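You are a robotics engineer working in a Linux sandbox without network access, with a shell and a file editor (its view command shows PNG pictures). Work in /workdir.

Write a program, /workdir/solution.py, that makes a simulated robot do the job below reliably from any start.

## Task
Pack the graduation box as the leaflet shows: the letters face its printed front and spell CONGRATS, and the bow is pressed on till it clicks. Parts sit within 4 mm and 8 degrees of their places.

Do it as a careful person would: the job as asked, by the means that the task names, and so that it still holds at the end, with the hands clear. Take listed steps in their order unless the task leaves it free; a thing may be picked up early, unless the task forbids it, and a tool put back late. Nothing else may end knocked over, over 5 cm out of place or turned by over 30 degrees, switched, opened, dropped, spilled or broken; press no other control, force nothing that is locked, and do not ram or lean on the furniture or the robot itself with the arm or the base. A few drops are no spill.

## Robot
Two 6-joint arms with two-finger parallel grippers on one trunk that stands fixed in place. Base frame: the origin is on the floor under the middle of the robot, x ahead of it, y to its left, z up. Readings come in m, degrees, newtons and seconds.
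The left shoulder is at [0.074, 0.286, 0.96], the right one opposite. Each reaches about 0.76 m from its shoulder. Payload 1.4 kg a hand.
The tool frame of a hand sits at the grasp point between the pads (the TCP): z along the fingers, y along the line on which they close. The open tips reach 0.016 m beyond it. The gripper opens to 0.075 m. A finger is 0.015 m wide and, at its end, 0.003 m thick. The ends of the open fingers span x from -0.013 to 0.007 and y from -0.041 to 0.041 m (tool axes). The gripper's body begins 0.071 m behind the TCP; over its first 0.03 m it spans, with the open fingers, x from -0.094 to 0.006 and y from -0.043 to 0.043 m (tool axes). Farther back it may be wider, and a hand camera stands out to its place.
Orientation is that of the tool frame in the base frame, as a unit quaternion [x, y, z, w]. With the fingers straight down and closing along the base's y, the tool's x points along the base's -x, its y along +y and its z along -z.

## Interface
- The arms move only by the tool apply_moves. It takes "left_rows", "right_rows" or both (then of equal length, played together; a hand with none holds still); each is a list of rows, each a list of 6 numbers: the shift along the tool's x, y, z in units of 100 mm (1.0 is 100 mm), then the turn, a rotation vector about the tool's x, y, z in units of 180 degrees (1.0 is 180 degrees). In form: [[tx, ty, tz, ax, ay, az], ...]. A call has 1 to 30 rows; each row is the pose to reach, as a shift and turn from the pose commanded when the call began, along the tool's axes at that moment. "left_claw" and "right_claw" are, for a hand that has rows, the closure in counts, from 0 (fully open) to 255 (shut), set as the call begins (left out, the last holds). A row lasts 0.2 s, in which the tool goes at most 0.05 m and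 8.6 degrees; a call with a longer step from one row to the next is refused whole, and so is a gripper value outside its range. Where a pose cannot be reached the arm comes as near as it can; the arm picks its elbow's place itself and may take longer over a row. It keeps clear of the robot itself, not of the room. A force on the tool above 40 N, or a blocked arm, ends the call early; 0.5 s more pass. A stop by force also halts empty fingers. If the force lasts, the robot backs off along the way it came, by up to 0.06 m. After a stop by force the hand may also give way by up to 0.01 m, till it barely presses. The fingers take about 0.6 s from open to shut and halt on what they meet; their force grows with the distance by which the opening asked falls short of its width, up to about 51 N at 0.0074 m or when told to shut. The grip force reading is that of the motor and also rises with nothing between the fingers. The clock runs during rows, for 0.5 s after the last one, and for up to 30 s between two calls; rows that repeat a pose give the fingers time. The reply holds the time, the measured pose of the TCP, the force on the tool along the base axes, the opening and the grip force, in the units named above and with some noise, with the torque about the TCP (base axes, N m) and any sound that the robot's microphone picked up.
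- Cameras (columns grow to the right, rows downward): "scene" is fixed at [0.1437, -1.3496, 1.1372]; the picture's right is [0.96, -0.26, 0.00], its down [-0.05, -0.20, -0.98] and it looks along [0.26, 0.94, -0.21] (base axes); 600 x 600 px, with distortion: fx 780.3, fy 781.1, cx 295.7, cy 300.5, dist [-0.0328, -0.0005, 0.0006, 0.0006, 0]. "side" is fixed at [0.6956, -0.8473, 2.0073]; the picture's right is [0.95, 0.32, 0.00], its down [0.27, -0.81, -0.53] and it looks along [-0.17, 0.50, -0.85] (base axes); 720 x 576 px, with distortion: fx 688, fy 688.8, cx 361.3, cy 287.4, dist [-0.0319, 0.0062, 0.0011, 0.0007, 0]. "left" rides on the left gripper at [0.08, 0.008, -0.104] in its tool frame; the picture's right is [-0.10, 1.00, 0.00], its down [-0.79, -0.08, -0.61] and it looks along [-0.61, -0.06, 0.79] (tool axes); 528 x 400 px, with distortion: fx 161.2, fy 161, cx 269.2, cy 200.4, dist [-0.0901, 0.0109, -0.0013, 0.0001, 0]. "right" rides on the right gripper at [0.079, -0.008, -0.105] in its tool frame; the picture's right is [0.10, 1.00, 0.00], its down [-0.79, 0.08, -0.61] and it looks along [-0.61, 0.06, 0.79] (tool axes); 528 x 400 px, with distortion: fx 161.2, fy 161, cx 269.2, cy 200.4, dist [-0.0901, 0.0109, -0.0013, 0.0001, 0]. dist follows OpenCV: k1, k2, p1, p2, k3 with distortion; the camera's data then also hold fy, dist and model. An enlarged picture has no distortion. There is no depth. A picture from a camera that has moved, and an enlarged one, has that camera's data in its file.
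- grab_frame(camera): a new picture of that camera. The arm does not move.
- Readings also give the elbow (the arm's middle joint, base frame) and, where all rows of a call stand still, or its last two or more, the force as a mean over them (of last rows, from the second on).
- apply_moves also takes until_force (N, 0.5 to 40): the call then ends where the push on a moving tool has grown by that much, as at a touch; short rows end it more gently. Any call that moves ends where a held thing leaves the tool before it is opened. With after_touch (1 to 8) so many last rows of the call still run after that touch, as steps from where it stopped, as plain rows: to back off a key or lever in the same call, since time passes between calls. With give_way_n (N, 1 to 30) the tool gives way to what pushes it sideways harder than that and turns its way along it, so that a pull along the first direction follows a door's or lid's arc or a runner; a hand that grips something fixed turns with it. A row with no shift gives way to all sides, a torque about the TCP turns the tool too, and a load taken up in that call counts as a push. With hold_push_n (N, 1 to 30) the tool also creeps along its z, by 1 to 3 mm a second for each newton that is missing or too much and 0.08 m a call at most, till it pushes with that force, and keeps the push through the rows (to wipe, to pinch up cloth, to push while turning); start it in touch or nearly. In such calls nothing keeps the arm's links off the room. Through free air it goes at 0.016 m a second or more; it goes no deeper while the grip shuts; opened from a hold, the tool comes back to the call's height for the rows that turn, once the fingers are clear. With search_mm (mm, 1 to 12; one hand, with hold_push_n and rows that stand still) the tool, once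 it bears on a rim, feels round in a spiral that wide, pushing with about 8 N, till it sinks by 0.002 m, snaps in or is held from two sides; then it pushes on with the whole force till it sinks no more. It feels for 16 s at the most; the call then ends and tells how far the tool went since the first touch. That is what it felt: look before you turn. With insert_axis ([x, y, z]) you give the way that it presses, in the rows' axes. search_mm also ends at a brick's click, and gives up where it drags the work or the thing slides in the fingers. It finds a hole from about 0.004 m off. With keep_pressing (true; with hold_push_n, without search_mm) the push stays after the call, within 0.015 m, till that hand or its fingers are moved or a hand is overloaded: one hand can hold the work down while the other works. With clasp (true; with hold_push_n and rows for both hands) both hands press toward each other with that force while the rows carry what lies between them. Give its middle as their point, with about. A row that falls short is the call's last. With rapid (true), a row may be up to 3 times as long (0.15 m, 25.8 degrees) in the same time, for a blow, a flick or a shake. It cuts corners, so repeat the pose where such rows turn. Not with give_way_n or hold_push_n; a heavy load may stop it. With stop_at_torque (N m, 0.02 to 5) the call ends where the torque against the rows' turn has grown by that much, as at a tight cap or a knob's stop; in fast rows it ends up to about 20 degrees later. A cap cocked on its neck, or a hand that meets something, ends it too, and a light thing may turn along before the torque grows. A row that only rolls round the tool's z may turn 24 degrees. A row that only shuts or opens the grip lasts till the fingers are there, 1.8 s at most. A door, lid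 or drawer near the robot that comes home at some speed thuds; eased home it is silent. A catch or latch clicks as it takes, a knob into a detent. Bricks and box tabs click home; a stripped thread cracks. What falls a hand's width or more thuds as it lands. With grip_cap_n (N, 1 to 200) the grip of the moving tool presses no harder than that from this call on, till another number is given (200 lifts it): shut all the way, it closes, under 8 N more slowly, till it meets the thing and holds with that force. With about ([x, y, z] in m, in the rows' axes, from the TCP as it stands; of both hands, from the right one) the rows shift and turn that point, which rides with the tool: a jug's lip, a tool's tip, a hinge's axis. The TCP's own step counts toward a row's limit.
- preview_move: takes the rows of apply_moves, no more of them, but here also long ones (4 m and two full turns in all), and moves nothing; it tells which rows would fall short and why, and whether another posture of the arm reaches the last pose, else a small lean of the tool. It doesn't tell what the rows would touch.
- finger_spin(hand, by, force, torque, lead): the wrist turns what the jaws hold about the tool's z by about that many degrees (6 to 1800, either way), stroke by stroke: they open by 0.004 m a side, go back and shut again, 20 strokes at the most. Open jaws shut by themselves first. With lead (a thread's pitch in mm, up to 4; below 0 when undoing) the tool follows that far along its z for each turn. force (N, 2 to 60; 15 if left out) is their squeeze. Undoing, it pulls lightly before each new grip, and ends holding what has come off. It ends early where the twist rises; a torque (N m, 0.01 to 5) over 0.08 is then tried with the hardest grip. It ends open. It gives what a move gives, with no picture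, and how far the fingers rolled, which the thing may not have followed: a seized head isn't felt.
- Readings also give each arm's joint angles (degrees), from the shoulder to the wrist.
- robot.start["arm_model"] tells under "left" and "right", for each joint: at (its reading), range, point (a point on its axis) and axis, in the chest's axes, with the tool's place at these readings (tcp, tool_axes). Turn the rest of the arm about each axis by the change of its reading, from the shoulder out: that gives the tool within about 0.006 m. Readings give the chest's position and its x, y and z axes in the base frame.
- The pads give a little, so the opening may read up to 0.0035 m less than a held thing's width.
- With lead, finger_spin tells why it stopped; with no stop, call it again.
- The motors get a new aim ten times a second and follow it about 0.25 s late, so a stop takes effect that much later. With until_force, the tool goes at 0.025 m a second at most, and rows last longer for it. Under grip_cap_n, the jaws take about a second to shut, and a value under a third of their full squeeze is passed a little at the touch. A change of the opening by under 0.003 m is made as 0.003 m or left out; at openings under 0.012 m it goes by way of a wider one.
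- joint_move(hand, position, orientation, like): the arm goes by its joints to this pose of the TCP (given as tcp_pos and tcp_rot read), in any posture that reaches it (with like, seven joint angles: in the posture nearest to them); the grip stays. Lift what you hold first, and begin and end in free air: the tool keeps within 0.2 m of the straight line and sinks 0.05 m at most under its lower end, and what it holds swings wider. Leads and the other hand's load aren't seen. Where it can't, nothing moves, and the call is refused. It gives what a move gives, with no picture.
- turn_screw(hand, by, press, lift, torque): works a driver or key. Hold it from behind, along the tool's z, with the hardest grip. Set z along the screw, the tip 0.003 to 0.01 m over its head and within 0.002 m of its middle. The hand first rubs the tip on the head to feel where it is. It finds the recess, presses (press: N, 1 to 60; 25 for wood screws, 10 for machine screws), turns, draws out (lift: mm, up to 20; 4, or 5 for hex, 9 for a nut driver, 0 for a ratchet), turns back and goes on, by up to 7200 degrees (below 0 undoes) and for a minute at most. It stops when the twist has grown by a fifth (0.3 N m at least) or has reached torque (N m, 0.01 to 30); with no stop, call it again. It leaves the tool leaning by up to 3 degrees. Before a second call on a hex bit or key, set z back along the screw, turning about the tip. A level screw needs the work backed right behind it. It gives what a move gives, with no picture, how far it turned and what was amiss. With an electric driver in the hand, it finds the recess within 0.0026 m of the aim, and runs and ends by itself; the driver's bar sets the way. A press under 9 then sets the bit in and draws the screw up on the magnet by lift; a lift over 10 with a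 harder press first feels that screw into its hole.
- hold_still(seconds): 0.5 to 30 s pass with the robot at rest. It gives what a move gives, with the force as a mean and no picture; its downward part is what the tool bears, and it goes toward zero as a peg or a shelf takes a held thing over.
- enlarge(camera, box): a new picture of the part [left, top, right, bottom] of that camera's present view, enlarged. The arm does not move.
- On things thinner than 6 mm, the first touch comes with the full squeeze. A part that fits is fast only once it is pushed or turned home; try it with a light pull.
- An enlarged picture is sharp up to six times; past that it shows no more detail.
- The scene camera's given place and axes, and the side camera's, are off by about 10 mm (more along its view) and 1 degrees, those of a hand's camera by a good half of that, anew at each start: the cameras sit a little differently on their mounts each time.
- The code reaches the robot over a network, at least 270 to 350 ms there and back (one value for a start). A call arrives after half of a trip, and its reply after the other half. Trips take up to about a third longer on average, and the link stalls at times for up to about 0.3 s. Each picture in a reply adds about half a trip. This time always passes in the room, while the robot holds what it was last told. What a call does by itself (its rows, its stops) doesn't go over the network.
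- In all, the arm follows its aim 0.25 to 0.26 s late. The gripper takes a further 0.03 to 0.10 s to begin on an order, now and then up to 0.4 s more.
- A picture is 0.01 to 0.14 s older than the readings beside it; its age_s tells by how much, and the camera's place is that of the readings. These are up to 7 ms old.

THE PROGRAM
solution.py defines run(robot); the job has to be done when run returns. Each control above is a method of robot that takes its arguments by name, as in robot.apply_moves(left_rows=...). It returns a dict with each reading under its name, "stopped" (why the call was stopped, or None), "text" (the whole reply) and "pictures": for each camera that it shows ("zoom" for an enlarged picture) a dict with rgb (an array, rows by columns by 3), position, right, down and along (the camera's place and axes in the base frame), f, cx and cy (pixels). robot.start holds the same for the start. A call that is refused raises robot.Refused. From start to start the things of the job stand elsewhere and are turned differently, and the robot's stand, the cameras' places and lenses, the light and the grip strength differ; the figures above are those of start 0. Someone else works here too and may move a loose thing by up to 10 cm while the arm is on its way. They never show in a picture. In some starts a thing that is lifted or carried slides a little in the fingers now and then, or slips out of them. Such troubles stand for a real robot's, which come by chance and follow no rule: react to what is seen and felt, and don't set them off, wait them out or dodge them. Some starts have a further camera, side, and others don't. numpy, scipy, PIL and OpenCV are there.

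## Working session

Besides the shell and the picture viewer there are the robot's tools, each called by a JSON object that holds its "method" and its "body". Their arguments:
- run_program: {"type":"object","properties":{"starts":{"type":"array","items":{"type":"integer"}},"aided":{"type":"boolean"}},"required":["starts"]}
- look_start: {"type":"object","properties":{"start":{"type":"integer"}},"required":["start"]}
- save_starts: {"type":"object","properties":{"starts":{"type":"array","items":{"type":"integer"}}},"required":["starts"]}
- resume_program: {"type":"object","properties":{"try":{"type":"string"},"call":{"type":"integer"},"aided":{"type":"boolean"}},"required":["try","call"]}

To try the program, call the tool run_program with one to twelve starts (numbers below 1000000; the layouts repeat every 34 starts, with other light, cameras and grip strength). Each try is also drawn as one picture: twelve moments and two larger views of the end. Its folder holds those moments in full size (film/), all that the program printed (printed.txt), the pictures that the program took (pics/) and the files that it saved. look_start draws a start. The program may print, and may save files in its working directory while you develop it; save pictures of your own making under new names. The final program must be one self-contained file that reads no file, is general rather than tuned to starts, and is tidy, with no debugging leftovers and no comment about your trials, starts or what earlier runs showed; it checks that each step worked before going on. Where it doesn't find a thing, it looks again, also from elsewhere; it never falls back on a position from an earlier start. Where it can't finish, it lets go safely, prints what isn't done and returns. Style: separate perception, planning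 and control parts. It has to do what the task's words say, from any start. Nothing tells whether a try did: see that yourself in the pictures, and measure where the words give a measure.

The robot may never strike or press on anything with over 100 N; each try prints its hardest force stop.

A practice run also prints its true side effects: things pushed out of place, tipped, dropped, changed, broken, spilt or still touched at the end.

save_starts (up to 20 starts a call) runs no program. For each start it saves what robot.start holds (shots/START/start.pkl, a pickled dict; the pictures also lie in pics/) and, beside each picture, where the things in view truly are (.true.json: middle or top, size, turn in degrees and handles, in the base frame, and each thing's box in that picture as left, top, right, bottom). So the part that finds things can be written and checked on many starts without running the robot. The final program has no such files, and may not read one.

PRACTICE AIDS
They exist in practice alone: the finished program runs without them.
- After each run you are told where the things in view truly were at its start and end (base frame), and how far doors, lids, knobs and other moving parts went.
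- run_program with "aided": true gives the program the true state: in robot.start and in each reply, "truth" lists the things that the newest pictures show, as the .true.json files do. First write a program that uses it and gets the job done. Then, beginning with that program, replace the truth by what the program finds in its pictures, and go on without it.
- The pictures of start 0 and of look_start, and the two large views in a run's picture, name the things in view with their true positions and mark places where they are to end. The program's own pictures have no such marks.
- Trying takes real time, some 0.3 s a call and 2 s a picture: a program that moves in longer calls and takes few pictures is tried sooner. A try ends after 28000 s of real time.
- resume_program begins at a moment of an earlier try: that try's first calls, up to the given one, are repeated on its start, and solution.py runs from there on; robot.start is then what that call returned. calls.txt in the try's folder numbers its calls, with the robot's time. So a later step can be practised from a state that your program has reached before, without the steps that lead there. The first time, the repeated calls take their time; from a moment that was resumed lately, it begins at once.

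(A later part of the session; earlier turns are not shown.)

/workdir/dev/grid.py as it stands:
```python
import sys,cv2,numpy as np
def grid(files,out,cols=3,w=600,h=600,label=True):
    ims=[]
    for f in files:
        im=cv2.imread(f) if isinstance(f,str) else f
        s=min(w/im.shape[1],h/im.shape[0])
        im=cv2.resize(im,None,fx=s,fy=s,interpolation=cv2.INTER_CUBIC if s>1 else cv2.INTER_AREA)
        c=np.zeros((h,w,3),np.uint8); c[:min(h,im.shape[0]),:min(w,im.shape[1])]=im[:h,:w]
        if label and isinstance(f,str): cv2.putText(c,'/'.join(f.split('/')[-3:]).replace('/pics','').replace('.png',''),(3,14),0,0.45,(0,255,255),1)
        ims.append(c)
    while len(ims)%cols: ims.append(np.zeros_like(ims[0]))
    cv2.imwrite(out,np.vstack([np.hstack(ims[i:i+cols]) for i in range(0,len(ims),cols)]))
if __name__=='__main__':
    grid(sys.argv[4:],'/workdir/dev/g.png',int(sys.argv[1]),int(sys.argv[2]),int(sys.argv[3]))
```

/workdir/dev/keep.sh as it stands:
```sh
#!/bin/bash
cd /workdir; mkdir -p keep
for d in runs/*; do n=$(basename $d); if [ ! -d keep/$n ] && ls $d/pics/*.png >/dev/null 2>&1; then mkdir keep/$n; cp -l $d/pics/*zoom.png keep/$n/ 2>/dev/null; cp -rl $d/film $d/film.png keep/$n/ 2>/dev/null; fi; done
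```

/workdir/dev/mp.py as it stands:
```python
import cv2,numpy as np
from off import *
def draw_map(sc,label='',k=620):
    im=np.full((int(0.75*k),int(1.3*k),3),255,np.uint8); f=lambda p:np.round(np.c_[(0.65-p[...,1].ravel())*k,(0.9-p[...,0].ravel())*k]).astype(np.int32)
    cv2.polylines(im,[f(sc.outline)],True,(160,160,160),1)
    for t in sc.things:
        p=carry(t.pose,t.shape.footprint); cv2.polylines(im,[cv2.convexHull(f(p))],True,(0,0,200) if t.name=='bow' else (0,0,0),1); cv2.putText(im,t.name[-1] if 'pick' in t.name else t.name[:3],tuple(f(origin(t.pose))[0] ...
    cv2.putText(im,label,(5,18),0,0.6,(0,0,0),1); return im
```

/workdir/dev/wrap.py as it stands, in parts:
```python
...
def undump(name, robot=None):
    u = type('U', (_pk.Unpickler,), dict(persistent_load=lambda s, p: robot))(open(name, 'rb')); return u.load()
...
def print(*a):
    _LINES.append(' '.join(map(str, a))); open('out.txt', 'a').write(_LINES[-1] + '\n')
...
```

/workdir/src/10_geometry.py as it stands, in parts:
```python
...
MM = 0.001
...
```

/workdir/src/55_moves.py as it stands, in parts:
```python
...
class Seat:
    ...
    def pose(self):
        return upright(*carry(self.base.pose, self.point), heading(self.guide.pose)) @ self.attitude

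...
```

```bash
cd /workdir; sed -n 1,330p src/25_shapes.py
```

```text
# ======================================================================================
# The parts. Sizes are in mm for the full-size kit; all of them follow one measured scale.
# A part's frame stands on its foot, with x along its long side. The box is printed on -y.
# ======================================================================================

# As the leaflet shows them: the back row, then the front row, each from the left.
SLOTS = [(x, y) for y in (34, -34) for x in (-93, -31, 31, 93)]
FLAVOURS = ["chocolate", "lemon", "red velvet", "lemon", "lemon", "red velvet", "lemon", "chocolate"]
LETTERS = "CONGRATS"
CRUMBS = {"chocolate": (0.2, 0.16, 0.14), "lemon": (0.93, 0.65, 0.3), "red velvet": (0.45, 0.16, 0.17)}
LETTER_HUES = np.array([358, 26, 50, 114, 178, 219, 268, 336]) * DEG


def total(rgb):
    return rgb.sum(-1) + 0.05


def saturation(rgb):
    return (rgb.max(-1) - rgb.min(-1)) / total(rgb)


def yellowness(rgb):
    return np.maximum(np.minimum(rgb[..., 0], 1.3 * rgb[..., 1]) - rgb[..., 2], 0)


def hue(rgb):
    return np.arctan2(np.sqrt(3) * (rgb[..., 1] - rgb[..., 2]), 2 * rgb[..., 0] - rgb[..., 1] - rgb[..., 2])


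def vivid(rgb):
    """Strong colours, and weaker ones that are no shade of wood."""
    cool = np.maximum(rgb[..., 2] - rgb[..., 1], rgb[..., 1] - rgb[..., 0]) / total(rgb)
    weak = ramp(saturation(rgb), 0.07, 0.13) * ramp(cool, 0.02, 0.06)
    return np.maximum(ramp(saturation(rgb), 0.3, 0.42), weak) * ramp(total(rgb), 0.4, 0.7)


COLOURS = {
    "navy": lambda c: ramp((c[..., 2] - c[..., 0]) / total(c), 0.06, 0.16),
    "gold": lambda c: ramp(yellowness(c) / total(c), 0.06, 0.18),
    "deep gold": lambda c: ramp(yellowness(c) / total(c), 0.133, 0.242),
    "filled box": lambda c: np.max([COLOURS["navy"](c), COLOURS["gold"](c), ramp(total(c), 0.7, 0.45)], 0),
    "not table": lambda c: np.maximum(ramp((c[..., 0] - c[..., 2]) / total(c), 0.04, 0.12), ramp(total(c), 1.7, 1.2)),
    "table": lambda c: ramp(total(c), 1.8, 2.3) * ramp(saturation(c), 0.08, 0.04),
    "crumb": lambda c: -0.8 * np.log(c[..., 2] + 0.04),
    "blue": lambda c: c[..., 2],
    "dark": lambda c: -np.log(total(c)),
    "ink": lambda c: -0.7 * np.log(c[..., 0] + 0.05),
    "red share": lambda c: c[..., 0] / total(c),
    "vivid": vivid,
    "any": lambda c: 2.5 * np.log(c + 0.06),
    "ribbon": lambda c: yellowness(c) * (4 / total(c) + 2.2),
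    "finger": lambda c: ramp(total(c) / 3, 0.65, 0.45) * ramp(saturation(c), 0.2, 0.1),
}


def block(half_x, half_y, low, high, per_side=1):
    return np.r_[rectangle(half_x, half_y, low, per_side), rectangle(half_x, half_y, high, per_side)]


def lathe(*profile):
    return np.concatenate([circle(radius, z) for radius, z in profile])


@dataclass
class Grip:
    """How a part is held: at spots (x, y, azimuth of the hand, cost), with the fingertips above a floor.

    A delicate part is squashed by a set amount only, since a capped force is passed at the touch.
    """

    spots: list
    height: float
    floor: float
    width: float
    force: float
    slack: float = 9
    deeper: float = 0
    weight: float = 0
    squash: float = 0
    turn_costs: tuple = (0,)


class Shape:
    """A part whose outline shows as the end of one colour."""

    colour = plan_colour = None
    plan_height, least_score, least_support, usable_support, sure_support = 0, 0.55, 0.5, 0, 0.75
    plan_yaws, least_points, tolerance, blind_tilt = np.arange(0, 180, 3) * DEG, 30, 2.2 * MM, 90 * DEG
    # A small part may fall over. It is then found by a patch of its tint: its radius and the height of its middle.
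    patch, finding_support, spins, jaw_axes = None, 0.7, np.array([0, 22]) * DEG, circle(1, 0)
    symmetry, berth, most_lean, wobble, pivot, steadiness = 2, 15 * MM, 1.5 * DEG, 0.4 * DEG, 0, 0
    is_hand = is_springy = snug = False
    # The room that it takes, as upright columns: x, y, half length, half width, rounding, top.
    COLUMNS = []

    def __init__(self, scale=1.0, tint=None):
        self.unit, self.tint = scale * MM, tint
        self.columns = np.array(self.COLUMNS) * self.unit
        self.footprint = np.concatenate([np.zeros((1, 3))] + [rectangle(half_x, half_y, 0, 8) + circle(rounding, 0, x, y, 32)
                                                              for x, y, half_x, half_y, rounding, _ in self.columns[:1]])
        self.solids = [solid * self.unit for solid in self.build()]
        self.screens = [planes_of(solid * self.unit) for solid in self.opaque()]
        self.corners = np.concatenate(self.solids + [np.zeros((1, 3))])
        self.height, self.radius = self.corners[:, 2].max(), length(self.corners[:, :2]).max()

    def build(self):
        """Its convex pieces."""
        return []

    def opaque(self):
        """The pieces that hide what is behind them."""
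        return self.build()

    def hides(self, camera, points):
        return np.any([np.zeros(len(points), bool)] + [pierce(planes, camera, points) for planes in self.screens], 0)

    def pattern(self, x, y):
        """Where the plan colour is and where it is not, seen from above."""
        radius = np.hypot(x, y)
        return radius < 18, (radius > 29) & (radius < 35)

    def contour(self, view, pose):
        """Points of its edges, their normals in the picture, and the colour that ends there."""
        return [(*silhouette(view, pose, self.solids), self.colour)]

    def levelled(self, pose):
        """The upright pose that leaves the pivot where it is."""
        height = self.pivot * self.unit
        return upright(*carry(pose, [0, 0, height]), heading(pose)) @ shift(z=-height)

    def swung(self, pose):
        """Poses into which it may turn as the fingers shut on it, or as it misses its seat."""
        return []

    def blindness(self, hands):
        """The cost of seating it with these grasps: seen too much from the side, it is hard to tell how far away it is."""
        return 0.6 * np.maximum(np.pi - lean(hands) - self.blind_tilt, 0) / DEG

    def entry(self, pose, depth, arm_base):
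        """The poses that it passes on its way down into a seat."""
        return []

    def from_plan(self, views, pose):
        """The pose that a match of its pattern stands for."""
        return pose

    def settle(self, views, pose, reach):
        """A first guess that is near enough for the fit of the edges."""
        return pose


class Fingers(Shape):
    is_hand = True

    def contour(self, view, pose):
        points, normals = silhouette(view, pose, finger_solids(view.gap))
        tips = points[:, 2] > -0.04
        return [(points[tips], normals[tips], "finger")]


class Box(Shape):
    colour = plan_colour = "navy"
    plan_height, least_support = 12, 0.62
    FLOOR, LEDGE = 4, 6
    symmetry, grip = 1, Grip(lattice([-131.6, 131.6], [-30, 0, 30], [-90 * DEG, 90 * DEG], [0]), 16, 8, 3, 14)
    COLUMNS = [(0, 0, 139, 79.3, 0, FLOOR), (131.6, 0, 1.5, 73.5, 0, 23.6), (-131.6, 0, 1.5, 73.5, 0, 23.6),
               (0, 72, 133, 1.5, 0, 23.6), (0, -72, 133, 1.5, 0, 23.6)]

    def build(self, flare=0.0):
        walls = np.r_[block(133.1, 73.5, 3.7, 19.6, 6), rectangle(131.1 - flare, 71.5 - flare, 23.6, 6)]
        return [block(139 + flare, 79.3 + flare, 0, 3.7, 6), walls]

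    def opaque(self):
        return [block(half_x, half_y, 0, top) + [x, y, 0] for x, y, half_x, half_y, _, top in self.COLUMNS[1:]]

    def pattern(self, x, y):
        edge = np.maximum(np.abs(x) - 133, np.abs(y) - 73)
        return (edge > -14) & (edge < -2), (edge > 14) & (edge < 26)

    def fill(self):
        """With the insert in it, only a thin dark rim of its own colour is left to see and to hold."""
        self.colour, self.grip = "filled box", replace(self.grip, height=21, floor=18, slack=7)
        self.solids = [solid * self.unit for solid in self.build(flare=0.5)]

    def veil(self):
        """Through the lid its colour is washed out, and glare may hide parts of it."""
        self.colour, self.least_support, self.usable_support = "dark", 0.2, 0.9

    def print_seen(self, views, pose):
        """How plainly the lettering shows on the wall at -y."""
        band = lattice(np.arange(-120, 121, 2), [-73.5], [9, 11, 13, 15])
        views = [view for view in views if self.faces(view, pose, band[len(band) // 2], [0, -1, 0]) > 0.3]
        lettered, blank = band[np.abs(band[:, 0]) < 60], band[np.abs(band[:, 0]) > 90]
        return [contrast([view], "red share", lettered * self.unit, blank * self.unit, pose) for view in views]

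    def faces(self, view, pose, point, normal):
        ray = carry(inverse(pose), origin(view.pose)) - point * self.unit
        return ray @ normal / length(ray)


class Insert(Shape):
    colour = plan_colour = "gold"
    plan_height, least_support, snug, blind_tilt = 12, 0.58, True, 36 * DEG
    grip = Grip([(0, 0, 0, 0), (0, 0, 90 * DEG, 0)], 26, 16, 19, 14, slack=14)
    COLUMNS = [(0, 0, 129, 69.45, 0, 12.7), (0, 0, 13.5, 5.6, 0, 34)]

    def build(self):
        legs = [np.r_[lattice([-129, 129], [side * 69.45, side * 67], [10.4]), lattice([-124.3, 124.3], [side * 65.1], [0])]
                for side in (1, -1)]
        return [block(129, 69.45, 10.4, 12.7, 6), block(13.5, 5.6, 12.7, 34)] + legs

    def hides(self, camera, points):
        rays = points - camera
        crossings = (camera + rays * (11.5 * self.unit - camera[2]) / rays[:, 2:])[:, None, :2] / self.unit
        through_hole = (length(crossings - SLOTS).min(1) < 17) & (unit_length(rays)[:, 2] < -0.3)
        return super().hides(camera, points) & ~through_hole

    def pattern(self, x, y):
        hole = np.min([np.hypot(x - a, y - b) for a, b in SLOTS], 0)
        edge = np.maximum(np.abs(x) - 129, np.abs(y) - 69.45)
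        return (edge < -3) & (hole > 25), (hole < 16) | (edge > 6) & (edge < 14)

    def contour(self, view, pose):
        inward = -np.tile(circle(1, 0, count=16), (len(SLOTS), 1))
        rims = (np.repeat(np.c_[SLOTS, np.full(len(SLOTS), 12.7)], 16, 0) - 22 * inward) * self.unit
        rays = unit_length(carry(inverse(pose), origin(view.pose)) - rims)
        rims[np.sum(rays * inward, 1) > 0, 2] = 10.4 * self.unit
        normals, steep = picture_normals(view, pose, rims, np.cross(inward, [0, 0, 1]), inward), rays[:, 2] > 0.3
        return super().contour(view, pose) + [(rims[steep], normals[steep], self.colour)]


class Cake(Shape):
    colour, plan_colour = "crumb", "not table"
    plan_height, plan_yaws, least_score, least_support = 30, [0.0], 0.25, 0.35
    COLUMNS = [(0, 0, 0, 0, 22.5, 31), (0, 0, 0, 0, 18, 37), (0, 0, 0, 0, 11, 40)]
    # It is held best by its flat sides, where the lines of icing end.
    symmetry, grip = 24, Grip([(0, 0, 0, 0), (-5, 0, 0, 3), (-9, 0, 0, 6)], 24, 15, 43.7, 200, squash=1, turn_costs=(0, 5, 5))
    patch, least_points = (21, 29), 70
    most_lean, is_springy = 6 * DEG, True
    LEAST_ICING, HOLE_FLOOR, HOLE_DEPTH = 0.15, 20, 20
    DOME = np.array([[21.7, 20.5], [22.4, 23.8], [22.1, 29.6], [17.1, 36.9], [9, 39]])
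    SPOKE, SPOKE_RADIUS = np.array([[6.1, 39.8], [12.2, 38.7], [17.3, 36.3], [21.4, 30.8]]), 1.4

    def build(self):
        return [lathe(*self.DOME), lathe((19, 0), self.DOME[0])]

    def spokes(self, offset=0.0, radii=(9, 12, 15.5, 18.5)):
        """Points on the eight lines of icing, or that angle beside them."""
        profile = np.c_[radii, np.zeros(len(radii)), np.interp(radii, *self.SPOKE.T)]
        return carry(turn(Z, np.arange(8) * np.pi / 4 + offset), profile).reshape(-1, 3) * self.unit

    def icing(self, views, poses):
        return contrast(views, "blue", self.spokes(), self.spokes(np.pi / 8), poses)

    def settle(self, views, pose, reach=12 * MM):
        return climb(lambda poses: self.icing(views, poses), pose, reach, 1.5 * MM, 22.5 * DEG, 7.5 * DEG)

    def contour(self, view, pose):
        radii = np.linspace(*self.SPOKE[[0, -1], 0], 8)
        points = self.spokes(radii=radii)
        along = unit_length(self.spokes(radii=radii + 0.1 * np.sign(radii.mean() - radii)) - points)
        camera = carry(inverse(pose), origin(view.pose))
        rays = unit_length(camera - points)
        facing = np.sum(unit_length(points - [0, 0, 12 * self.unit]) * rays, 1) > 0.45
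        across, is_end = unit_length(np.cross(along, rays)), np.resize(np.isin(radii, radii[[0, -1]]), len(points))
        (dome, cup), from_above = self.solids, camera[2] > self.DOME[0, 1] * self.unit
        edges = [(*silhouette(view, pose, [dome], [] if from_above else [cup]), self.colour)]
        if unit_length(camera)[2] < 0.75:
            edges.append((*silhouette(view, pose, [cup], [dome] if from_above else []), "any"))
        for side in (1, -1):
            rim = points + side * self.SPOKE_RADIUS * self.unit * across * np.where(is_end, 0.3, 1)[:, None]
            normals = np.where(is_end[:, None], picture_normals(view, pose, rim, across, along),
                               picture_normals(view, pose, rim, along, -side * across))
            edges.append((rim[facing], normals[facing], self.colour))
        return edges


class Bow(Shape):
    colour, plan_colour = "ribbon", "not table"
    plan_height, plan_yaws, least_score, least_support = 27, [0.0], 0.25, 0.4
    symmetry, grip = 24, Grip([(0, 0, 0, 0)], 20, 6, 47.2, 4)
    is_springy, patch = True, (21, 22)
    COLUMNS = [(0, 0, 0, 0, 24.5, 33)]
    LOOP = np.array([[2, 22], [14.3, 21.2], [19.9, 22.8], [23.8, 24.9], [24.9, 26.9], [23.1, 28.3], [18.7, 28.6], [12.9, 27.8]])
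    LOOPS = turn(Z, np.arange(9) * 40 * DEG)

    def build(self):
        loop = np.r_[np.insert(self.LOOP, 1, -4, 1), np.insert(self.LOOP, 1, 4, 1)]
        return [lathe((16.8, 0), (16.8, 22)), *carry(self.LOOPS, loop), lathe((10, 22), (16, 31), (15, 33))]

    def contour(self, view, pose):
        return [(*silhouette(view, pose, self.solids[:-1], self.solids[-1:]), self.colour)]

    def settle(self, views, pose, reach=12 * MM):
        tips = carry(self.LOOPS, lattice([20, 23], [-2.5, 2.5], [27])).reshape(-1, 3) * self.unit
        gaps = carry(self.LOOPS, [[21, 7.6, 26], [24, 8.7, 26], [28, -2, 26], [28, 2, 26]]).reshape(-1, 3) * self.unit
        return climb(lambda poses: contrast(views, self.colour, tips, gaps, poses), pose, reach, 1.5 * MM, 20 * DEG, 8 * DEG)


class Rack(Shape):
    colour = plan_colour = "not table"
    plan_height, least_score = 12, 0.45
    COLUMNS = [(0, 0, 102, 43, 0, 20)]
    HOLES, FLOOR = lattice([-76.5, -25.5, 25.5, 76.5], [-27.5, 27.5]), 5

    def build(self):
        return [block(102, 43, 0, 20)]

    def pattern(self, x, y):
        edge = np.maximum(np.abs(x) - 102, np.abs(y) - 43)
        return (edge > -14) & (edge < -2), (edge > 14) & (edge < 26)


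class RackedPicks(Rack):
    """The discs of all picks, as they stand in the rack."""

    plan_colour, plan_height = "vivid", 43

    def pattern(self, x, y):
        along, across = np.abs(np.abs(np.abs(x) - 51) - 25.5), np.abs(np.abs(y) - 27.5)
        return (along < 9) & (across < 4.5), (along > 20) & (along < 32) & (across < 8) | (np.abs(y) < 5) & (np.abs(x) < 90)


class Pick(Shape):
    MIDDLE, STROKE = 38.5, 2.3
    HALF_WAY, wobble, pivot, steadiness = 26.5 / MIDDLE, 3 * DEG, MIDDLE, 0.3
    tolerance, blind_tilt = 1.4 * MM, 28 * DEG
    patch, finding_support, spins = (14.5, MIDDLE), 0.6, np.arange(0, 180, 45) * DEG
```

```bash
cd /workdir; cat dev/off.py dev/plan.py dev/ed.py dev/t156.py; cat src/20_robot.py | sed -n 1,60p; cat src/50_planning.py
```

```text
# offline helpers: loads the current sources and a run's views
import glob,os,sys,numpy as np,cv2,copy,time
exec(''.join(open(f).read() for f in sorted(glob.glob('/workdir/src/[0-8]*.py')))+open('/workdir/dev/wrap.py').read())
sys.path.insert(0,'/workdir/dev'); os.system('/workdir/dev/keep.sh')
from grid import grid
from tr import truth
np.set_printoptions(precision=3,suppress=True,linewidth=170)
def rundir(n,st): return '/workdir/runs/%03d_start%d'%(n,st)
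class Run:
    def __init__(s,n,st):
        s.d=rundir(n,st); s.st=st; L=undump(s.d+'/log.pkl'); s.views={v.call:v for v in L['views']}; s.moves=L['moves']; s.log=L['log']; s.notes=L.get('notes')
        s.files=sorted([f for f in glob.glob(s.d.replace('/runs/','/keep/')+'/*_zoom.png')],key=lambda f:int(os.path.basename(f).split('_')[0]))
        s.files=dict(zip(sorted(s.views),s.files[-len(s.views):]))
        s.job=undump(s.d+'/job.pkl') if os.path.exists(s.d+'/job.pkl') else None
    def view(s,call,recal=False):
        v=copy.copy(s.views[call]); v.raw=cv2.imread(s.files[call])
        v.rgb=cv2.GaussianBlur(np.minimum(v.raw[...,::-1]/v.white,255/v.white.max()).astype(np.float32),(0,0),0.7); v.colours={}
        if recal: v.model=s.job.arms[v.side].model; v.locate()
        return v
def overlay(v,items,up=1.2,label=None):
    im=cv2.resize(v.raw,None,fx=up,fy=up,interpolation=cv2.INTER_CUBIC)
    for it in items:
        shape,pose=it[:2]; col=it[2] if len(it)>2 else (0,0,255)
        for p,n,c in (visible_contour(v,shape,pose,()) if hasattr(shape,'contour') else [(shape,0,0)]):
            for q in v.project(carry(pose,p))[0]:
                if abs(q).max()<3000: cv2.circle(im,tuple(np.round((q+0.5)*up*4-2).astype(int)),3,col,-1,cv2.LINE_AA,2)
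    cv2.putText(im,label or '%d %s'%(v.call,v.side),(3,14),0,0.5,(0,255,255),1)
    return im
def show(ims,cols=3,w=634,h=479): grid(ims,'/workdir/dev/g.png',cols,w,h)
SETS=sorted([(22,15),(22,17),(22,3),(22,14),(21,1),(21,7)]+[(24,i) for i in (0,2,4,5,6,8,9,10,11,12)],key=lambda x:x[1])
def survey(n,st):
    R=Run(n,st); return R,[R.view(v.call,True) for v in R.job.views],R.job.calibration
def survey(n,st):
    R=Run(n,st); f=sorted(glob.glob(R.d+'/job*.pkl'),key=os.path.getmtime)[0]; R.job=undump(f); return R,[R.view(c,True) for c in getattr(R.job,'survey_calls',None) or [v.call for v in R.job.views]],R.job.calibration
del print
from off import *
def draw(S,hands=(),label=''):
    im=np.full((520,900,3),255,np.uint8); P=lambda p: np.c_[450-np.atleast_2d(p)[:,1]*600,600-np.atleast_2d(p)[:,0]*600].astype(np.int32)
    cv2.polylines(im,[P(S.outline)],True,(200,200,200))
    for t in S.things:
        col=tuple(int(min(255,220*c)) for c in t.shape.tint[::-1]) if t.shape.tint else (0,0,0)
        cv2.polylines(im,[P(carry(t.pose,t.shape.footprint[1:]))],True,col,2 if t.shape.tint else 1)
    for y in (.3,-.3): cv2.circle(im,tuple(P(np.array([.06,y]))[0]),int(.72*600),(200,200,255))
    for h in hands:
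        for q in P(carry(h,hand_balls(.06)[0])): cv2.circle(im,tuple(q),2,(255,0,0),-1)
    cv2.putText(im,label,(5,20),0,.6,(0,0,0)); return im
def last(n,st,k=-1): return undump(sorted(glob.glob(rundir(n,st)+'/job*.pkl'),key=lambda f:int(f.split('job')[-1][:-4]))[k])

def sub(p, *pairs):
    p='/workdir/src/'+p if '/' not in p else p
    s=open(p).read()
    for a,b in pairs:
        assert s.count(a)==1, (p,a,s.count(a))
        s=s.replace(a,b)
    open(p,'w').write(s)
def cut(p,a,b,new):
    p='/workdir/src/'+p if '/' not in p else p
    s=open(p).read(); i=s.index(a); j=s.index(b,i+1) if b else len(s)
    open(p,'w').write(s[:i]+new+s[j:])
from off import *
for st,xy in ((23,(0.767,0.122)),(24,(0.688,0.631))):
    f=sorted(glob.glob(rundir(75,st)+'/job*.pkl'),key=os.path.getmtime)[-1]; j=undump(f); S=j.scene; P=j.planner; m=j.arms['left'].model
    c=min(S.cakes,key=lambda c:length(origin(c.pose)[:2]-xy)); print(origin(c.pose),length(origin(c.pose)[:2]-m.base[:2]),m.drift,m.offsets/DEG,origin(m.camera_in_hand), 'leaflet',S.leaflet.beside(c.middle), P.taking(c,c.pose).min())
    H,cost=grasps(c.shape,c.pose); W=c.pose@H
    aw=awkwardness(m,W); cr=crowding(W,opening(c),S.others(c),S.table)
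    for k in range(H.shape[1]):
        t=(np.pi-lean(H[0,k]))/DEG
        if t>47:
            J=m.joints(W[:,k],2); wr=carry(W[:,k],-FLANGE_TO_TCP-[0,0,WRIST_LINK])-m.base; rr=np.hypot(length(wr[:,:2])-0.02,wr[:,2]); i=np.argmin(rr)
            print(round(t),cost[k],'pad',(carry(H[0,k],PAD)/MM).round(1),'wrist r %.4f'%rr[i],'J3 %.1f'%(J[i,2]/DEG),'aw %.1f cr %.1f'%(aw[i,k],cr[i,k]),'cam h %.1f'%((carry(W[i,k],CAMERA)[2]-S.table)/MM))


# ======================================================================================
# The robot's model
# ======================================================================================

JOINT_LOW = np.array([-140, -70, 24, -83, 8, -112]) * DEG
JOINT_HIGH = np.array([140, 112, 165, 85, 172, 112]) * DEG
# The turn of all joints that bends the elbow and draws the hand straight towards the shoulder.
BENDING = np.array([0, -0.49, 1, -0.51, 0, 0])
UPPER_ARM, FOREARM, FOREARM_OFFSET, WRIST_LINK = 0.264, 0.245, 0.06, 0.074
SHOULDER_OUT = 0.02
FLANGE_TO_TCP = np.array([0.044, 0.0, 0.1663])
FULL_GAP, NEAREST, FARTHEST = 0.075, 0.23, 0.83
PAD, TIP = np.array([[-2.5, 0, 9.5], [6, 0, 16]]) * MM
CAMERA, CAMERA_RADIUS = np.array([0.09, 0, -0.12]), 0.016

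# Sections of a finger in the tool frame (mm): z, x of its back, x of its front, inner y, outer y.
FINGER = np.array([[16, 6, -5, 0, 2.8], [14, 6, -7.3, 0, 3.2], [8, 6, -12.5, 0, 4.25], [0, 6, -19.5, 0.1, 5.7],
                   [-10, 6, -28.4, 0.8, 7.35], [-25, 6.4, -41.5, 1.7, 13.3], [-42, 6.4, -59.2, 2.9, 20.6]]) * MM


def finger_solids(gap):
    """Both fingers as convex pieces."""
    solids = []
    for side in (1, -1):
        sections = [lattice([back, front], side * (gap / 2 + np.array([inner, outer])), [z])
                    for z, back, front, inner, outer in FINGER]
        solids += [np.r_[a, b] for a, b in zip(sections, sections[1:])]
    return solids


def hand_balls(gap):
    """The fingers without their very tips, the gripper's body and the camera, as centres and radii."""
    fingers = [lattice(np.linspace(back, front, 3), np.array([-1, 1]) * (gap / 2 + outer), [z])
               for z, back, front, _, outer in FINGER[2:]]
    centres = np.concatenate(fingers + [lattice([0.006, -0.044, -0.094], [-0.043, 0, 0.043], [-0.065, -0.1]),
                                        CAMERA + lattice([0], [-0.008, 0.008], [0])])
    return centres, np.r_[np.zeros(len(centres) - 2), CAMERA_RADIUS, CAMERA_RADIUS]


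def tool_pose(point, azimuth, tilt):
    """The hand with level jaws and its fingers swung from straight down towards the azimuth."""
    point = np.asarray(point, float)
    return upright(point[..., 0], point[..., 1], point[..., 2], azimuth) @ turn(Y, np.pi - np.asarray(tilt))


def gravity_load(joints):
    """Torque of the arm's own weight on the shoulder and the elbow."""
    forearm = joints[..., 1] + joints[..., 2]
    elbow = 1.48 * np.sin(forearm + joints[..., 3]) + 4.76 * np.sin(forearm) - 1.34 * np.cos(forearm)
    return np.stack([elbow + 8.0 * np.sin(joints[..., 1]), elbow], -1)


class Kinematics:
    """One arm: its nominal chain, which the readings follow, and the errors found by calibration."""

    MOST_DRIFT = 0.15
    PLAY_WIDTH = np.array([0.25, 3, 3, 1.5, 0.7, 0.7]) * DEG
    BACKLASH = np.array([0.18, 0.22, 0.06, 0.08, 0.18, 0.08]) * DEG


# ======================================================================================
# Planning
# ======================================================================================

def viewing_poses(model, target, table, count):
    """Poses that look at the target from as different joint angles as possible, in a short tour."""
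    distance, tilt, swing, roll = lattice([0.24, 0.3, 0.36], np.arange(0, 50, 10) * DEG,
                                          np.arange(-45, 46, 15) * DEG, np.array([-25, 0, 25]) * DEG).T
    poses = tool_pose(np.zeros(3), model.azimuth(target) + swing, tilt) @ turn(Z, roll)
    aim = origin(model.camera_in_hand) + distance[:, None] * [-0.17, 0, 0.985]
    poses[:, :3, 3] = target - np.einsum("nij,nj->ni", poses[:, :3, :3], aim)
    cameras = origin(poses @ model.camera_in_hand)
    good = (model.margin(poses) > 3 * DEG) & (origin(poses)[:, 2] > table + 0.15) & (cameras[:, 2] > table + 0.18)
    good &= (origin(poses)[:, 0] < target[0] + 0.02) & (length(origin(poses)[:, :2] - model.base[:2]) > 0.27)
    poses = poses[good & (model.joints(poses, 2)[:, 2] > 32 * DEG)]
    joints = model.joints(poses) * [2, 1, 1, 1, 1, 0.5]
    chosen = [np.argmin(length(joints - joints.mean(0)))]
    while len(chosen) < count:
        chosen.append(np.argmax(length(joints[:, None] - joints[chosen]).min(1)))
    tour = [chosen.pop(0)]
    while chosen:
        tour.append(chosen.pop(np.argmin(length(joints[chosen] - joints[tour[-1]]))))
    return poses[tour]


def radial_pose(model, outward, radius, height, tilt):
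    """A pose in the arm's own plane; the angle counts from straight ahead towards the arm's side."""
    azimuth = -model.sign * outward * DEG
    point = model.base + [radius * np.cos(azimuth), radius * np.sin(azimuth), height]
    return tool_pose(point, azimuth, tilt * DEG)


PARKING = (35, 0.3, 0.03, 5)
FIRST_LOOKS = [(0.0, 0.0), (0.06, 0.0), (0.0, 0.12), (0.0, -0.12), (-0.08, 0.0)]
SECOND_LOOKS = [(0.06, 0.07), (-0.07, -0.06), (0.0, 0.15)]
SEARCH = np.array([(0.0, 0.1), (0.0, -0.1), (-0.1, 0.0), (0.09, 0.0)])
SURVEY = {"left": [(-0.08, -0.03), (-0.26, 0.05), (-0.12, 0.2), (0.1, 0.16), (0.1, 0.42), (-0.12, 0.46), (-0.28, 0.36)],
          "right": [(0.06, -0.02), (-0.12, -0.12), (0.12, -0.36), (-0.1, -0.42), (-0.18, -0.28)]}


def search_spots(thing):
    """Where to look for a lost thing: where it should be, along the way that it was carried, and round both ends."""
    way, spots = [point[:2] for point in [origin(thing.pose)] + thing.trail], []
    for spot in way + [end + offset for end in way[:2] for offset in SEARCH]:
        if all(length(spot - other) > 0.08 for other in spots):
            spots.append(spot)
    return spots


def overview_pose(model, target, distance=0.38):
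    """The pose from which the target is seen best: steeply, clear of the fingers, from about that far."""
    radius, height, tilt = lattice(np.arange(0.26, 0.56, 0.02), np.arange(0.17, 0.38, 0.02), np.arange(-10, 41, 4) * DEG).T
    azimuth = model.azimuth(target)
    points = np.c_[model.base[:2] + radius[:, None] * [np.cos(azimuth), np.sin(azimuth)], target[2] + height]
    poses = tool_pose(points, azimuth, tilt)
    cameras = poses @ model.camera_in_hand
    rays, seen = target - origin(cameras), carry(inverse(cameras), target)
    cost = (length(rays[:, :2]) / rays[:, 2]) ** 2 + 4 * (length(rays) / distance - 1) ** 2
    cost += 6 * (np.arctan2(seen[:, 1], seen[:, 2]) + 28 * DEG) ** 2
    allowed = (model.margin(poses) > 0) & (length(points[:, :2] - model.base[:2]) < max(0.3, length(target[:2] - model.base[:2]) - 0.05))
    return poses[np.argmin(np.where(allowed, cost, np.inf))]
```

```bash
cd /workdir; ls shots | tr '\n' ' '; ls shots/0 shots/0/pics; cat dev/tr.py; cat dev/t123.py
```

```text
0 1 10 11 12 13 14 15 16 17 18 19 2 3 4 5 6 7 8 9 shots/0:
pics
start.pkl

shots/0/pics:
000_left.json
000_left.png
000_left.true.json
000_right.json
000_right.png
000_right.true.json
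000_scene.json
000_scene.png
000_scene.true.json
000_side.json
000_side.png
000_side.true.json
import json,glob,numpy as np
def truth(i):
    T=[]
    for f in glob.glob(f'/workdir/shots/{i}/pics/*.true.json'):
        for t in json.load(open(f))['things']:
            if not any(t['name']==u['name'] and t['centre']==u['centre'] for u in T): T.append(t)
    return T
if __name__=='__main__':
    names=set()
    for i in range(20):
        T=truth(i)
        names|={t['name'] for t in T}
        print(i,len(T))
        seen=set()
        for t in T:
            n=t['name']
            if 'cake' in n or 'pick' in n:
                k=n.split()[-1]
                if k in seen: continue
                seen.add(k)
            print('    ',n,t['centre'],t['size'],t['yaw'],t['foot_top_z'])
        print('    cakes',[tuple(t['centre'][:2]) for t in T if 'cake' in t['name']])
    print(names)
# kinematic dry run of the whole job on all known layouts
from t100 import *
OUT=[]
class FakeHand:
    def __init__(s,job,side): s.job=job; s.scene=job.scene; s.side=side; s.load=None; s.arm=job.arms[side]
    def park(s): pass
    def rise(s): pass
    def take(s,thing,grasp): s.load=thing; thing.base=None; s.grasp=grasp
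    def put(s,seat):
        t=s.load; s.load=None; d=apart(t.pose,seat.pose); s.scene.move(t,seat.pose); t.level=seat.pose[2,3]; t.base=seat.base if seat.base.shape else None
        if not t.base: OUT[-1]+='>tbl%d/%d'%(d*100,depth_in(s.scene.outline,origin(t.pose)[:2])*100)
        return True
    def drag(s,thing,grasp,step): s.scene.move(thing,thing.pose@step); OUT[-1]+='(%.2f,%.2f,%d)'%(*origin(thing.pose)[:2],wrap(heading(thing.pose)+np.pi/2,np.pi)/DEG)
    def tow(s,thing,path,end): thing.pose=end; OUT.append('TOW')
def note2(kind,thing,a,b):
    if kind=='move':
        t=(np.pi-lean(a.grasp))/DEG; nm=thing.name[-1] if 'pick' in thing.name else thing.name[:1] if 'cake' in thing.name else thing.name[:3]
        OUT.append(nm+("'" if (a.side=='left')==('pick' in thing.name) else '')+('%d/%.0f'%(round(t),a.cost) if t>29 or a.cost>10 else ''))
import off; off.note=note2
from mp import draw_map
IMS=[]
for st,f in sorted(best.items()):
  if len(sys.argv)>1 and str(st) not in sys.argv[1:]: continue
  job=load(f); OUT.clear(); t0=time.time(); job.__dict__.update(seats={},cakes=[],destination=None,active=None)
  job.hands={s:FakeHand(job,s) for s in job.arms}; job.straighten_letters=lambda:True
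  IMS.append(draw_map(job.scene,str(st)))
  try:
    job.line_box(); job.fill_box(); job.spell(); job.cover(); job.place(job.scene.bow,job.seat(job.scene.lid,0,0,Lid.TOP+2,14))
  except Trouble as e: OUT.append('TROUBLE %s'%e)
  IMS.append(draw_map(job.scene,str(st)))
  print(st,*OUT,'%.0fs'%(time.time()-t0),flush=True)
if len(IMS)<9: show(IMS,2,806,465)
```

```bash
cd /workdir; sed -n 330,455p src/25_shapes.py; sed -n 60,138p src/20_robot.py
```

```text
    patch, finding_support, spins = (14.5, MIDDLE), 0.6, np.arange(0, 180, 45) * DEG
    jaw_axes = np.array([(x, 0, z) for x, z, _ in circle(1, 0) if abs(z) < 0.9] + [(0, 1, 0), (0, -1, 0)])
    grip, sure_support = Grip([(0, 0, 90 * DEG, 0)], MIDDLE, 0, 29, 12, slack=8, deeper=4), 0.95
    SWINGS = np.r_[lattice(np.arange(-14, 15, 4), [0]), lattice([-4, 0, 4], [-24, -14, -7, 7, 14, 24])] * DEG
    COLUMNS = [(0, 0, 14.5, 4, 0, 46), (0, 0, 9, 4, 0, 53)]
    # The discs with dark letters have the colours of the cakes and the insert, so their outline is not enough.
    DARK_LETTERS = {"O": circle(1, 0)[np.arange(-1, 24), :2] * [6, 8.1],
                    "N": np.concatenate([np.linspace(a, b, 9, endpoint=False) for a, b in
                                         itertools.pairwise(lattice([-5.45, 5.45], [-8.2, 8.2]))])}

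    def __init__(self, scale, tint, letter):
        super().__init__(scale, tint)
        self.letter, self.colour = letter, tint

    def build(self):
        disc = lathe((13.5, -4), (14.5, -3), (14.5, 3), (13.5, 4))
        return [disc[:, [0, 2, 1]] + [0, 0, self.MIDDLE], lathe((0.8, 0), (2.1, 2), (2.1, 24))]

    def swung(self, pose):
        middle, (roll, pitch) = shift(z=self.MIDDLE * self.unit), self.SWINGS.T
        return pose @ middle @ turn(X, pitch) @ turn(Y, roll) @ inverse(middle)

    def blindness(self, hands):
        """From straight above, the disc hides the stick."""
        return super().blindness(hands) + 12 * ramp(unit_length(carry(hands, CAMERA) - origin(hands))[..., 2], 0.9, 0.96)

    def contour(self, view, pose):
        disc, stick = self.solids
        points, normals = silhouette(view, pose, [stick], [disc])
        # The tip counts threefold, since little else tells how far the stick has swung towards the camera.
        tip = np.repeat(np.flatnonzero(points[:, 2] < 1.9 * self.unit), 2)
        edges = [(*silhouette(view, pose, [disc]), self.colour), (points, normals, "any"), (points[tip], normals[tip], "any")]
        ray = carry(inverse(pose), origin(view.pose)) - disc.mean(0)
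        facing = unit_length(ray)[1]
        stroke = self.STROKE * self.unit * view.focal / length(ray)
        if self.letter in self.DARK_LETTERS and abs(facing) > 0.3 and stroke > 4.5:
            line = np.insert(self.DARK_LETTERS[self.letter], 1, -4.2, 1) + [0, 0, self.MIDDLE]
            line = carry(turn(Z, np.pi * (facing > 0)), line * self.unit)
            along = unit_length(np.diff(line, axis=0))
            for side in (1, -1):
                across = np.cross(along, [0, side, 0])
                rim = (line[1:] + line[:-1]) / 2 + across * self.STROKE / 2 * self.unit
                edges.append((rim, picture_normals(view, pose, rim, along, across), "ink"))
        return edges


class Lid(Shape):
    """Of clear plastic; it is known by its ribbon."""

    colour, plan_colour, least_score = "ribbon", "deep gold", 0.5
    plan_height = TOP = 78
    HALF, snug, blind_tilt = (138, 78.4), True, 18 * DEG
    RIBBON, TAIL = 8, 20
    grip = Grip(lattice([0], [0], np.arange(0, 180, 10) * DEG, [0]), TOP + 9, TOP + 1, 21.2, 20, slack=12, weight=1.1)
    COLUMNS = [(0, 0, *HALF, 0, TOP), (0, 0, 0, 0, 10.6, TOP + 16)]

    def build(self):
        return [block(*self.HALF, 0, self.TOP, 6), lathe((10.6, self.TOP), (10.6, self.TOP + 16))]

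    def opaque(self):
        return [block(self.RIBBON, self.HALF[1], self.TOP - 1, self.TOP)]

    def pattern(self, x, y):
        x, y = np.abs(x), np.abs(y)
        return (x < 5) & (y < 75), (x > 12) & (x < 24) & (y < 75) | (x < 8) & (y > 84) & (y < 96)

    def blindness(self, hands):
        """The ribbon shows best from its ends."""
        return super().blindness(hands) + 10 * hands[..., 1, 1] ** 4

    def entry(self, pose, depth, arm_base):
        """The near corner goes down first, outside the box, and is then drawn against it."""
        sides = np.sign(carry(inverse(pose), arm_base)[:2])
        slopes = 6 * sides / self.HALF
        tipped = turn(Y, slopes[0]) @ turn(X, -slopes[1])
        return [pose @ shift(*out * MM * sides, depth + up * MM) @ tipped for out, up in ((5, 12), (5, 2), (-4, 2), (-4, -4))]

    def from_plan(self, views, pose):
        """Seen lengthways, the ribbon's tails look like more of its top, so the match may lie anywhere along it."""
        def points(heights, shares):
            half = np.r_[lattice([-4, 4], self.HALF[1:], heights), lattice([-4, 4], np.array(shares) * self.HALF[1], [self.TOP])]
            return np.r_[half, half * [1, -1, 1]] * self.unit

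        marked = points([24, 32, 44, 64], [0.5, 0.8, 0.95])
        blank = np.r_[points([16, 8, -4], [1.06, 1.2, 1.5]), marked * [3.2, 1, 1]]
        x, y, yaw = lattice(np.arange(-12, 13, 2) * MM, np.arange(-90, 91, 3) * MM, np.arange(-10, 11, 2) * DEG).T
        poses, views = pose @ upright(x, y, 0, yaw), best_views(views, carry(pose, marked.mean(0)), 0.05, 2)
        return poses[np.argmax(contrast(views, self.plan_colour, marked, blank, poses))] if views else pose

    def contour(self, view, pose):
        width, across, camera = self.RIBBON, self.HALF[1], carry(inverse(pose), origin(view.pose))
        pieces = [(lattice([-width, width], [side * across], [self.TAIL, self.TOP]) * self.unit, Y, 0.25) for side in (1, -1)]
        pieces.append((rectangle(width, across, self.TOP) * self.unit, Z, 0.12))
        facing = [piece for piece, normal, least in pieces if abs(unit_length(camera - piece.mean(0))[normal]) > least]
        points, normals = silhouette(view, pose, facing)
        on_near_fold = length(points[:, 1:] / self.unit - [np.sign(camera[1]) * across, self.TOP]) < 0.1
        clear = ~pierce(planes_of(self.solids[1]), camera, points) & ~(on_near_fold & (abs(camera[1]) > across * self.unit))
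        # The clear knob shows only from above, and only where the ribbon is behind it.
        knob, outward = silhouette(view, pose, self.solids[1:], spacing=2)
        rays = unit_length(camera - knob)
        behind = knob - rays * (knob[:, 2:] - self.TOP * self.unit) / np.maximum(rays[:, 2:], 0.3)
        shows = (rays[:, 2] > 0.3) & (np.abs(behind[:, 0]) < 0.8 * width * self.unit)
        return [(points[clear], normals[clear], self.colour), (knob[shows], -outward[shows], self.colour)]


class Stand(Shape):
    """The plate that carries the arms, and their shoulders, from the robot's chest."""

    COLUMNS = [(0, 0, 165, 413, 0, -97), (60, 300, 0, 0, 66, 90), (60, -300, 0, 0, 66, 90)]

    def build(self):
        return [block(160, 410, -140, -100)]


class Leaflet(Shape):
    """A card that leans back; it is known by the two pictures at its foot."""

    LEAN, berth, least_score = 35 * DEG, 30 * MM, 0.5
    COLUMNS = [(0, 100 + 0.35 * low, 222, 100 - 0.35 * low, 0, high)
               for low, high in itertools.pairwise([0, 15, 35, 60, 90, 130, 180, 270])]

    def pictures(self, views, poses):
        printed = np.r_[lattice(np.linspace(48, 154, 6), [0], [15, 34, 54, 73]), lattice([-130, -100, -70], [0], [32, 46])]
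        blank = np.r_[lattice([-185, -168, -30, 20, 36, 167, 185], [0], [20, 45, 70]), lattice([-120, 50, 100, 150], [0], [-10, 3]),
                      lattice([110, 130, 150], [0], [85]), lattice([-130, -115], [0], [16])]
        return contrast(views, "not table", printed * self.unit, blank * self.unit, poses @ turn(X, -self.LEAN))
    BACKLASH = np.array([0.18, 0.22, 0.06, 0.08, 0.18, 0.08]) * DEG

    def __init__(self, side, chest):
        self.sign = 1 if side == "right" else -1
        self.base = np.asarray(chest) + [0.06, -0.3 * self.sign, 0.0]
        self.offsets = np.zeros(6)
        self.flex = np.zeros(2)
        self.drift = np.zeros(6)
        self.backlash = self.BACKLASH
        self.stance = np.eye(4)
        self.mount = np.eye(4)
        self.camera_in_hand = np.eye(4)

    def forward(self, joints):
        q = np.moveaxis(np.asarray(joints), -1, 0)
        return (shift(*self.base) @ turn(Z, self.sign * q[0]) @ shift(SHOULDER_OUT) @ turn(Y, q[1])
                @ shift(z=UPPER_ARM) @ turn(Y, q[2]) @ shift(-FOREARM_OFFSET, 0, FOREARM) @ turn(Y, q[3])
                @ shift(z=WRIST_LINK) @ turn(X, self.sign * (q[4] - np.pi / 2)) @ turn(Z, self.sign * q[5])
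                @ shift(*FLANGE_TO_TCP))

    def backward(self, pose):
        wrist = carry(pose, -FLANGE_TO_TCP) - self.base
        azimuth = np.arctan2(wrist[..., 1], wrist[..., 0])
        local = turn(Z, -azimuth) @ pose
        pitch = np.arctan2(local[..., 0, 2], local[..., 2, 2]) % (2 * np.pi)
        swing = -np.arcsin(np.clip(local[..., 1, 2], -1, 1))
        roll = np.arctan2(local[..., 1, 0], local[..., 1, 1])
        out = length(wrist[..., :2]) - SHOULDER_OUT - WRIST_LINK * np.sin(pitch)
        up = wrist[..., 2] - WRIST_LINK * np.cos(pitch)
        lower = np.hypot(FOREARM_OFFSET, FOREARM)
        bend = np.arccos(np.clip((out ** 2 + up ** 2 - UPPER_ARM ** 2 - lower ** 2) / (2 * UPPER_ARM * lower), -1, 1))
        shoulder = np.arctan2(out, up) - np.arctan2(lower * np.sin(bend), UPPER_ARM + lower * np.cos(bend))
        elbow = bend + np.arctan2(FOREARM_OFFSET, FOREARM)
        return np.stack([self.sign * azimuth, shoulder, elbow, pitch - shoulder - elbow,
                         np.pi / 2 + self.sign * swing, self.sign * roll], -1)

    def play(self, lag):
        """How far the links trail the motors, for the lag of the motors behind their commands."""
        return -self.backlash * np.tanh(lag / self.PLAY_WIDTH)

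    def error(self, joints):
        """True minus read joint angles: offsets, sag, and a drift of the hand that the joints make up to a limit."""
        small, pose = 1e-4, self.forward(joints)
        pose[..., :3, :3] = Rotation.from_rotvec(small * self.drift[3:]).as_matrix() @ pose[..., :3, :3]
        pose[..., :3, 3] += small * self.drift[:3]
        drift = wrap(self.backward(pose) - joints) / small
        error = self.offsets + drift / np.maximum(1, np.abs(drift).max(-1, keepdims=True) / self.MOST_DRIFT)
        error[..., 1:3] += self.flex * gravity_load(joints)
        return error

    def camera(self, joints):
        return self.stance @ self.forward(joints + self.error(joints)) @ self.mount

    def hand(self, joints):
        """Where the fingers truly are at these joint angles."""
        return self.camera(joints) @ inverse(self.camera_in_hand)

    def joints(self, hand, rounds=8):
        """The joint angles that put the fingers there; outside the limits if it is out of reach."""
        true = self.backward(inverse(self.stance) @ hand @ (self.camera_in_hand @ inverse(self.mount)))
        joints = true - self.offsets
        for _ in range(rounds):
            joints = true - self.error(np.clip(joints, JOINT_LOW, JOINT_HIGH))
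        is_overstretched = true[..., 2:3] < JOINT_LOW[2] - 3 * DEG
        return joints + is_overstretched * (true - joints)[..., 2:3] * BENDING

    def margin(self, hand):
        """Angle to the nearest joint limit; negative out of reach."""
        joints = self.joints(hand, 2)
        return np.minimum(joints - JOINT_LOW, JOINT_HIGH - joints).min(-1)

    def azimuth(self, point):
        return np.arctan2(point[..., 1] - self.base[1], point[..., 0] - self.base[0])

    def jacobian(self, joints, point):
        """Motion of a point of the hand, and turn of the hand, for each joint (base axes)."""
        step = 1e-4
        here, there = self.hand(joints), self.hand(joints + step * np.eye(6))
        return np.c_[carry(there, point) - carry(here, point), unscrew(there @ inverse(here))[:, 3:]].T / step
```

```bash
cd /workdir/dev; cat t100.py | head -20; cat > t157.py <<'E'
from off import *
import collections
D=collections.defaultdict(list)
for d in sorted(glob.glob('/workdir/runs/07[235]_start*')):
    try: L=undump(d+'/log.pkl')
    except Exception as e: continue
    for n in L['notes']:
        if n['kind']=='locate' and n['fit'].points>=n['shape'].least_points:
            k=type(n['shape']).__name__
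            D[k].append(((n['fit'].pose[2,3]-n['before'][2,3])/MM,n['fit'].support,d[-11:],n['calls'][0]))
for k,v in D.items():
    z=np.abs([x[0] for x in v]); print(k,len(v),np.percentile(z,[50,90,99]).round(1),[(round(x[0],1),round(x[1],2),x[2],x[3]) for x in sorted(v,key=lambda x:-abs(x[0]))[:8]])
E
python3 t157.py
```

```text
from off import *
import re
# first snapshot of every layout
best={}
for d in sorted(glob.glob('/workdir/runs/0[3-9]*')):
    st=int(d.split('start')[1]); fs=glob.glob(d+'/job[0-9]*.pkl')
    if not fs: continue
    f=min(fs,key=lambda f:int(re.findall(r'job(\d+)',f)[0]))
    if int(re.findall(r'job(\d+)',f)[0])<120: best[st%34]=f
def load(f):
    job=undump(f)
    for t in job.scene.things: t.__dict__.setdefault('trail', []); t.__dict__.setdefault('is_askew',False)
    for t in job.scene.things: t.shape.__init__(t.shape.unit / MM, *([t.shape.colour, t.name[-1]] if isinstance(t.shape, Pick) else [getattr(t.shape, 'tint', None)]))
    job.planner.dead_ends=[]
    return job
if __name__=='__main__':
  for st,f in sorted(best.items()):
    job=load(f); sc=job.scene; P=job.planner; box=sc.box
    box.pose=P.packing_places()[0][0]
    for t in sc.cakes+sc.picks+[sc.insert]: sc.things.remove(t)
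Cake 2070 [0.2 1.3 2.7] [(np.float64(4.9), np.float64(0.11), '073_start87', 302), (np.float64(4.7), np.float64(0.84), '73_start120', 332), (np.float64(4.4), np.float64(0.76), '075_start20', 372), (np.float64(4.2), np.float64(0.9), '73_start120', 182), (np.float64(3.5), np.float64(0.88), '073_start80', 270), (np.float64(3.4), np.float64(0.89), '072_start45', 172), (np.float64(3.4), np.float64(0.9), '075_start24', 269), (np.float64(3.3), np.float64(0.9), '073_start50', 359)]
Bow 219 [0.4 1.3 2.8] [(np.float64(3.3), np.float64(0.99), '073_start49', 163), (np.float64(3.0), np.float64(0.99), '073_start49', 955), (np.float64(2.8), np.float64(0.7), '072_start45', 931), (np.float64(2.7), np.float64(0.99), '072_start45', 230), (np.float64(-2.7), np.float64(1.0), '073_start49', 165), (np.float64(2.4), np.float64(1.0), '075_start24', 170), (np.float64(2.3), np.float64(0.49), '073_start80', 802), (np.float64(2.2), np.float64(0.76), '075_start25', 906)]
Box 1184 [0.4 1.  2. ] [(np.float64(11.2), np.float64(0.92), '075_start21', 702), (np.float64(-11.0), np.float64(0.98), '075_start21', 693), (np.float64(3.3), np.float64(1.0), '072_start47', 290), (np.float64(-2.5), np.float64(0.45), '073_start85', 838), (np.float64(-2.5), np.float64(1.0), '073_start49', 733), (np.float64(2.4), np.float64(0.97), '072_start45', 468), (np.float64(2.3), np.float64(0.89), '73_start120', 820), (np.float64(2.2), np.float64(0.86), '072_start47', 736)]
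Insert 140 [0.7 1.8 2.9] [(np.float64(-3.6), np.float64(0.96), '73_start120', 93), (np.float64(-2.9), np.float64(0.72), '073_start87', 165), (np.float64(2.8), np.float64(0.99), '073_start49', 208), (np.float64(-2.6), np.float64(0.96), '072_start73', 149), (np.float64(2.5), np.float64(1.0), '072_start47', 91), (np.float64(2.4), np.float64(1.0), '072_start37', 157), (np.float64(-2.3), np.float64(0.99), '073_start80', 93), (np.float64(-2.3), np.float64(0.94), '072_start37', 179)]
Pick 1150 [0.4 1.2 1.9] [(np.float64(3.0), np.float64(1.0), '073_start49', 551), (np.float64(-2.5), np.float64(1.0), '073_start85', 791), (np.float64(2.5), np.float64(0.99), '073_start85', 686), (np.float64(2.1), np.float64(1.0), '073_start85', 654), (np.float64(-2.1), np.float64(1.0), '073_start85', 790), (np.float64(2.1), np.float64(1.0), '073_start49', 791), (np.float64(2.0), np.float64(0.99), '075_start25', 574), (np.float64(2.0), np.float64(0.93), '073_start85', 584)]
Lid 229 [0.9 2.9 4.8] [(np.float64(4.9), np.float64(0.62), '073_start40', 1010), (np.float64(4.9), np.float64(0.96), '075_start22', 1076), (np.float64(4.8), np.float64(0.98), '075_start20', 732), (np.float64(4.7), np.float64(0.99), '072_start43', 962), (np.float64(4.0), np.float64(0.92), '073_start87', 981), (np.float64(4.0), np.float64(0.84), '73_start120', 819), (np.float64(-3.8), np.float64(0.91), '073_start80', 792), (np.float64(3.7), np.float64(0.9), '072_start73', 1012)]
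```

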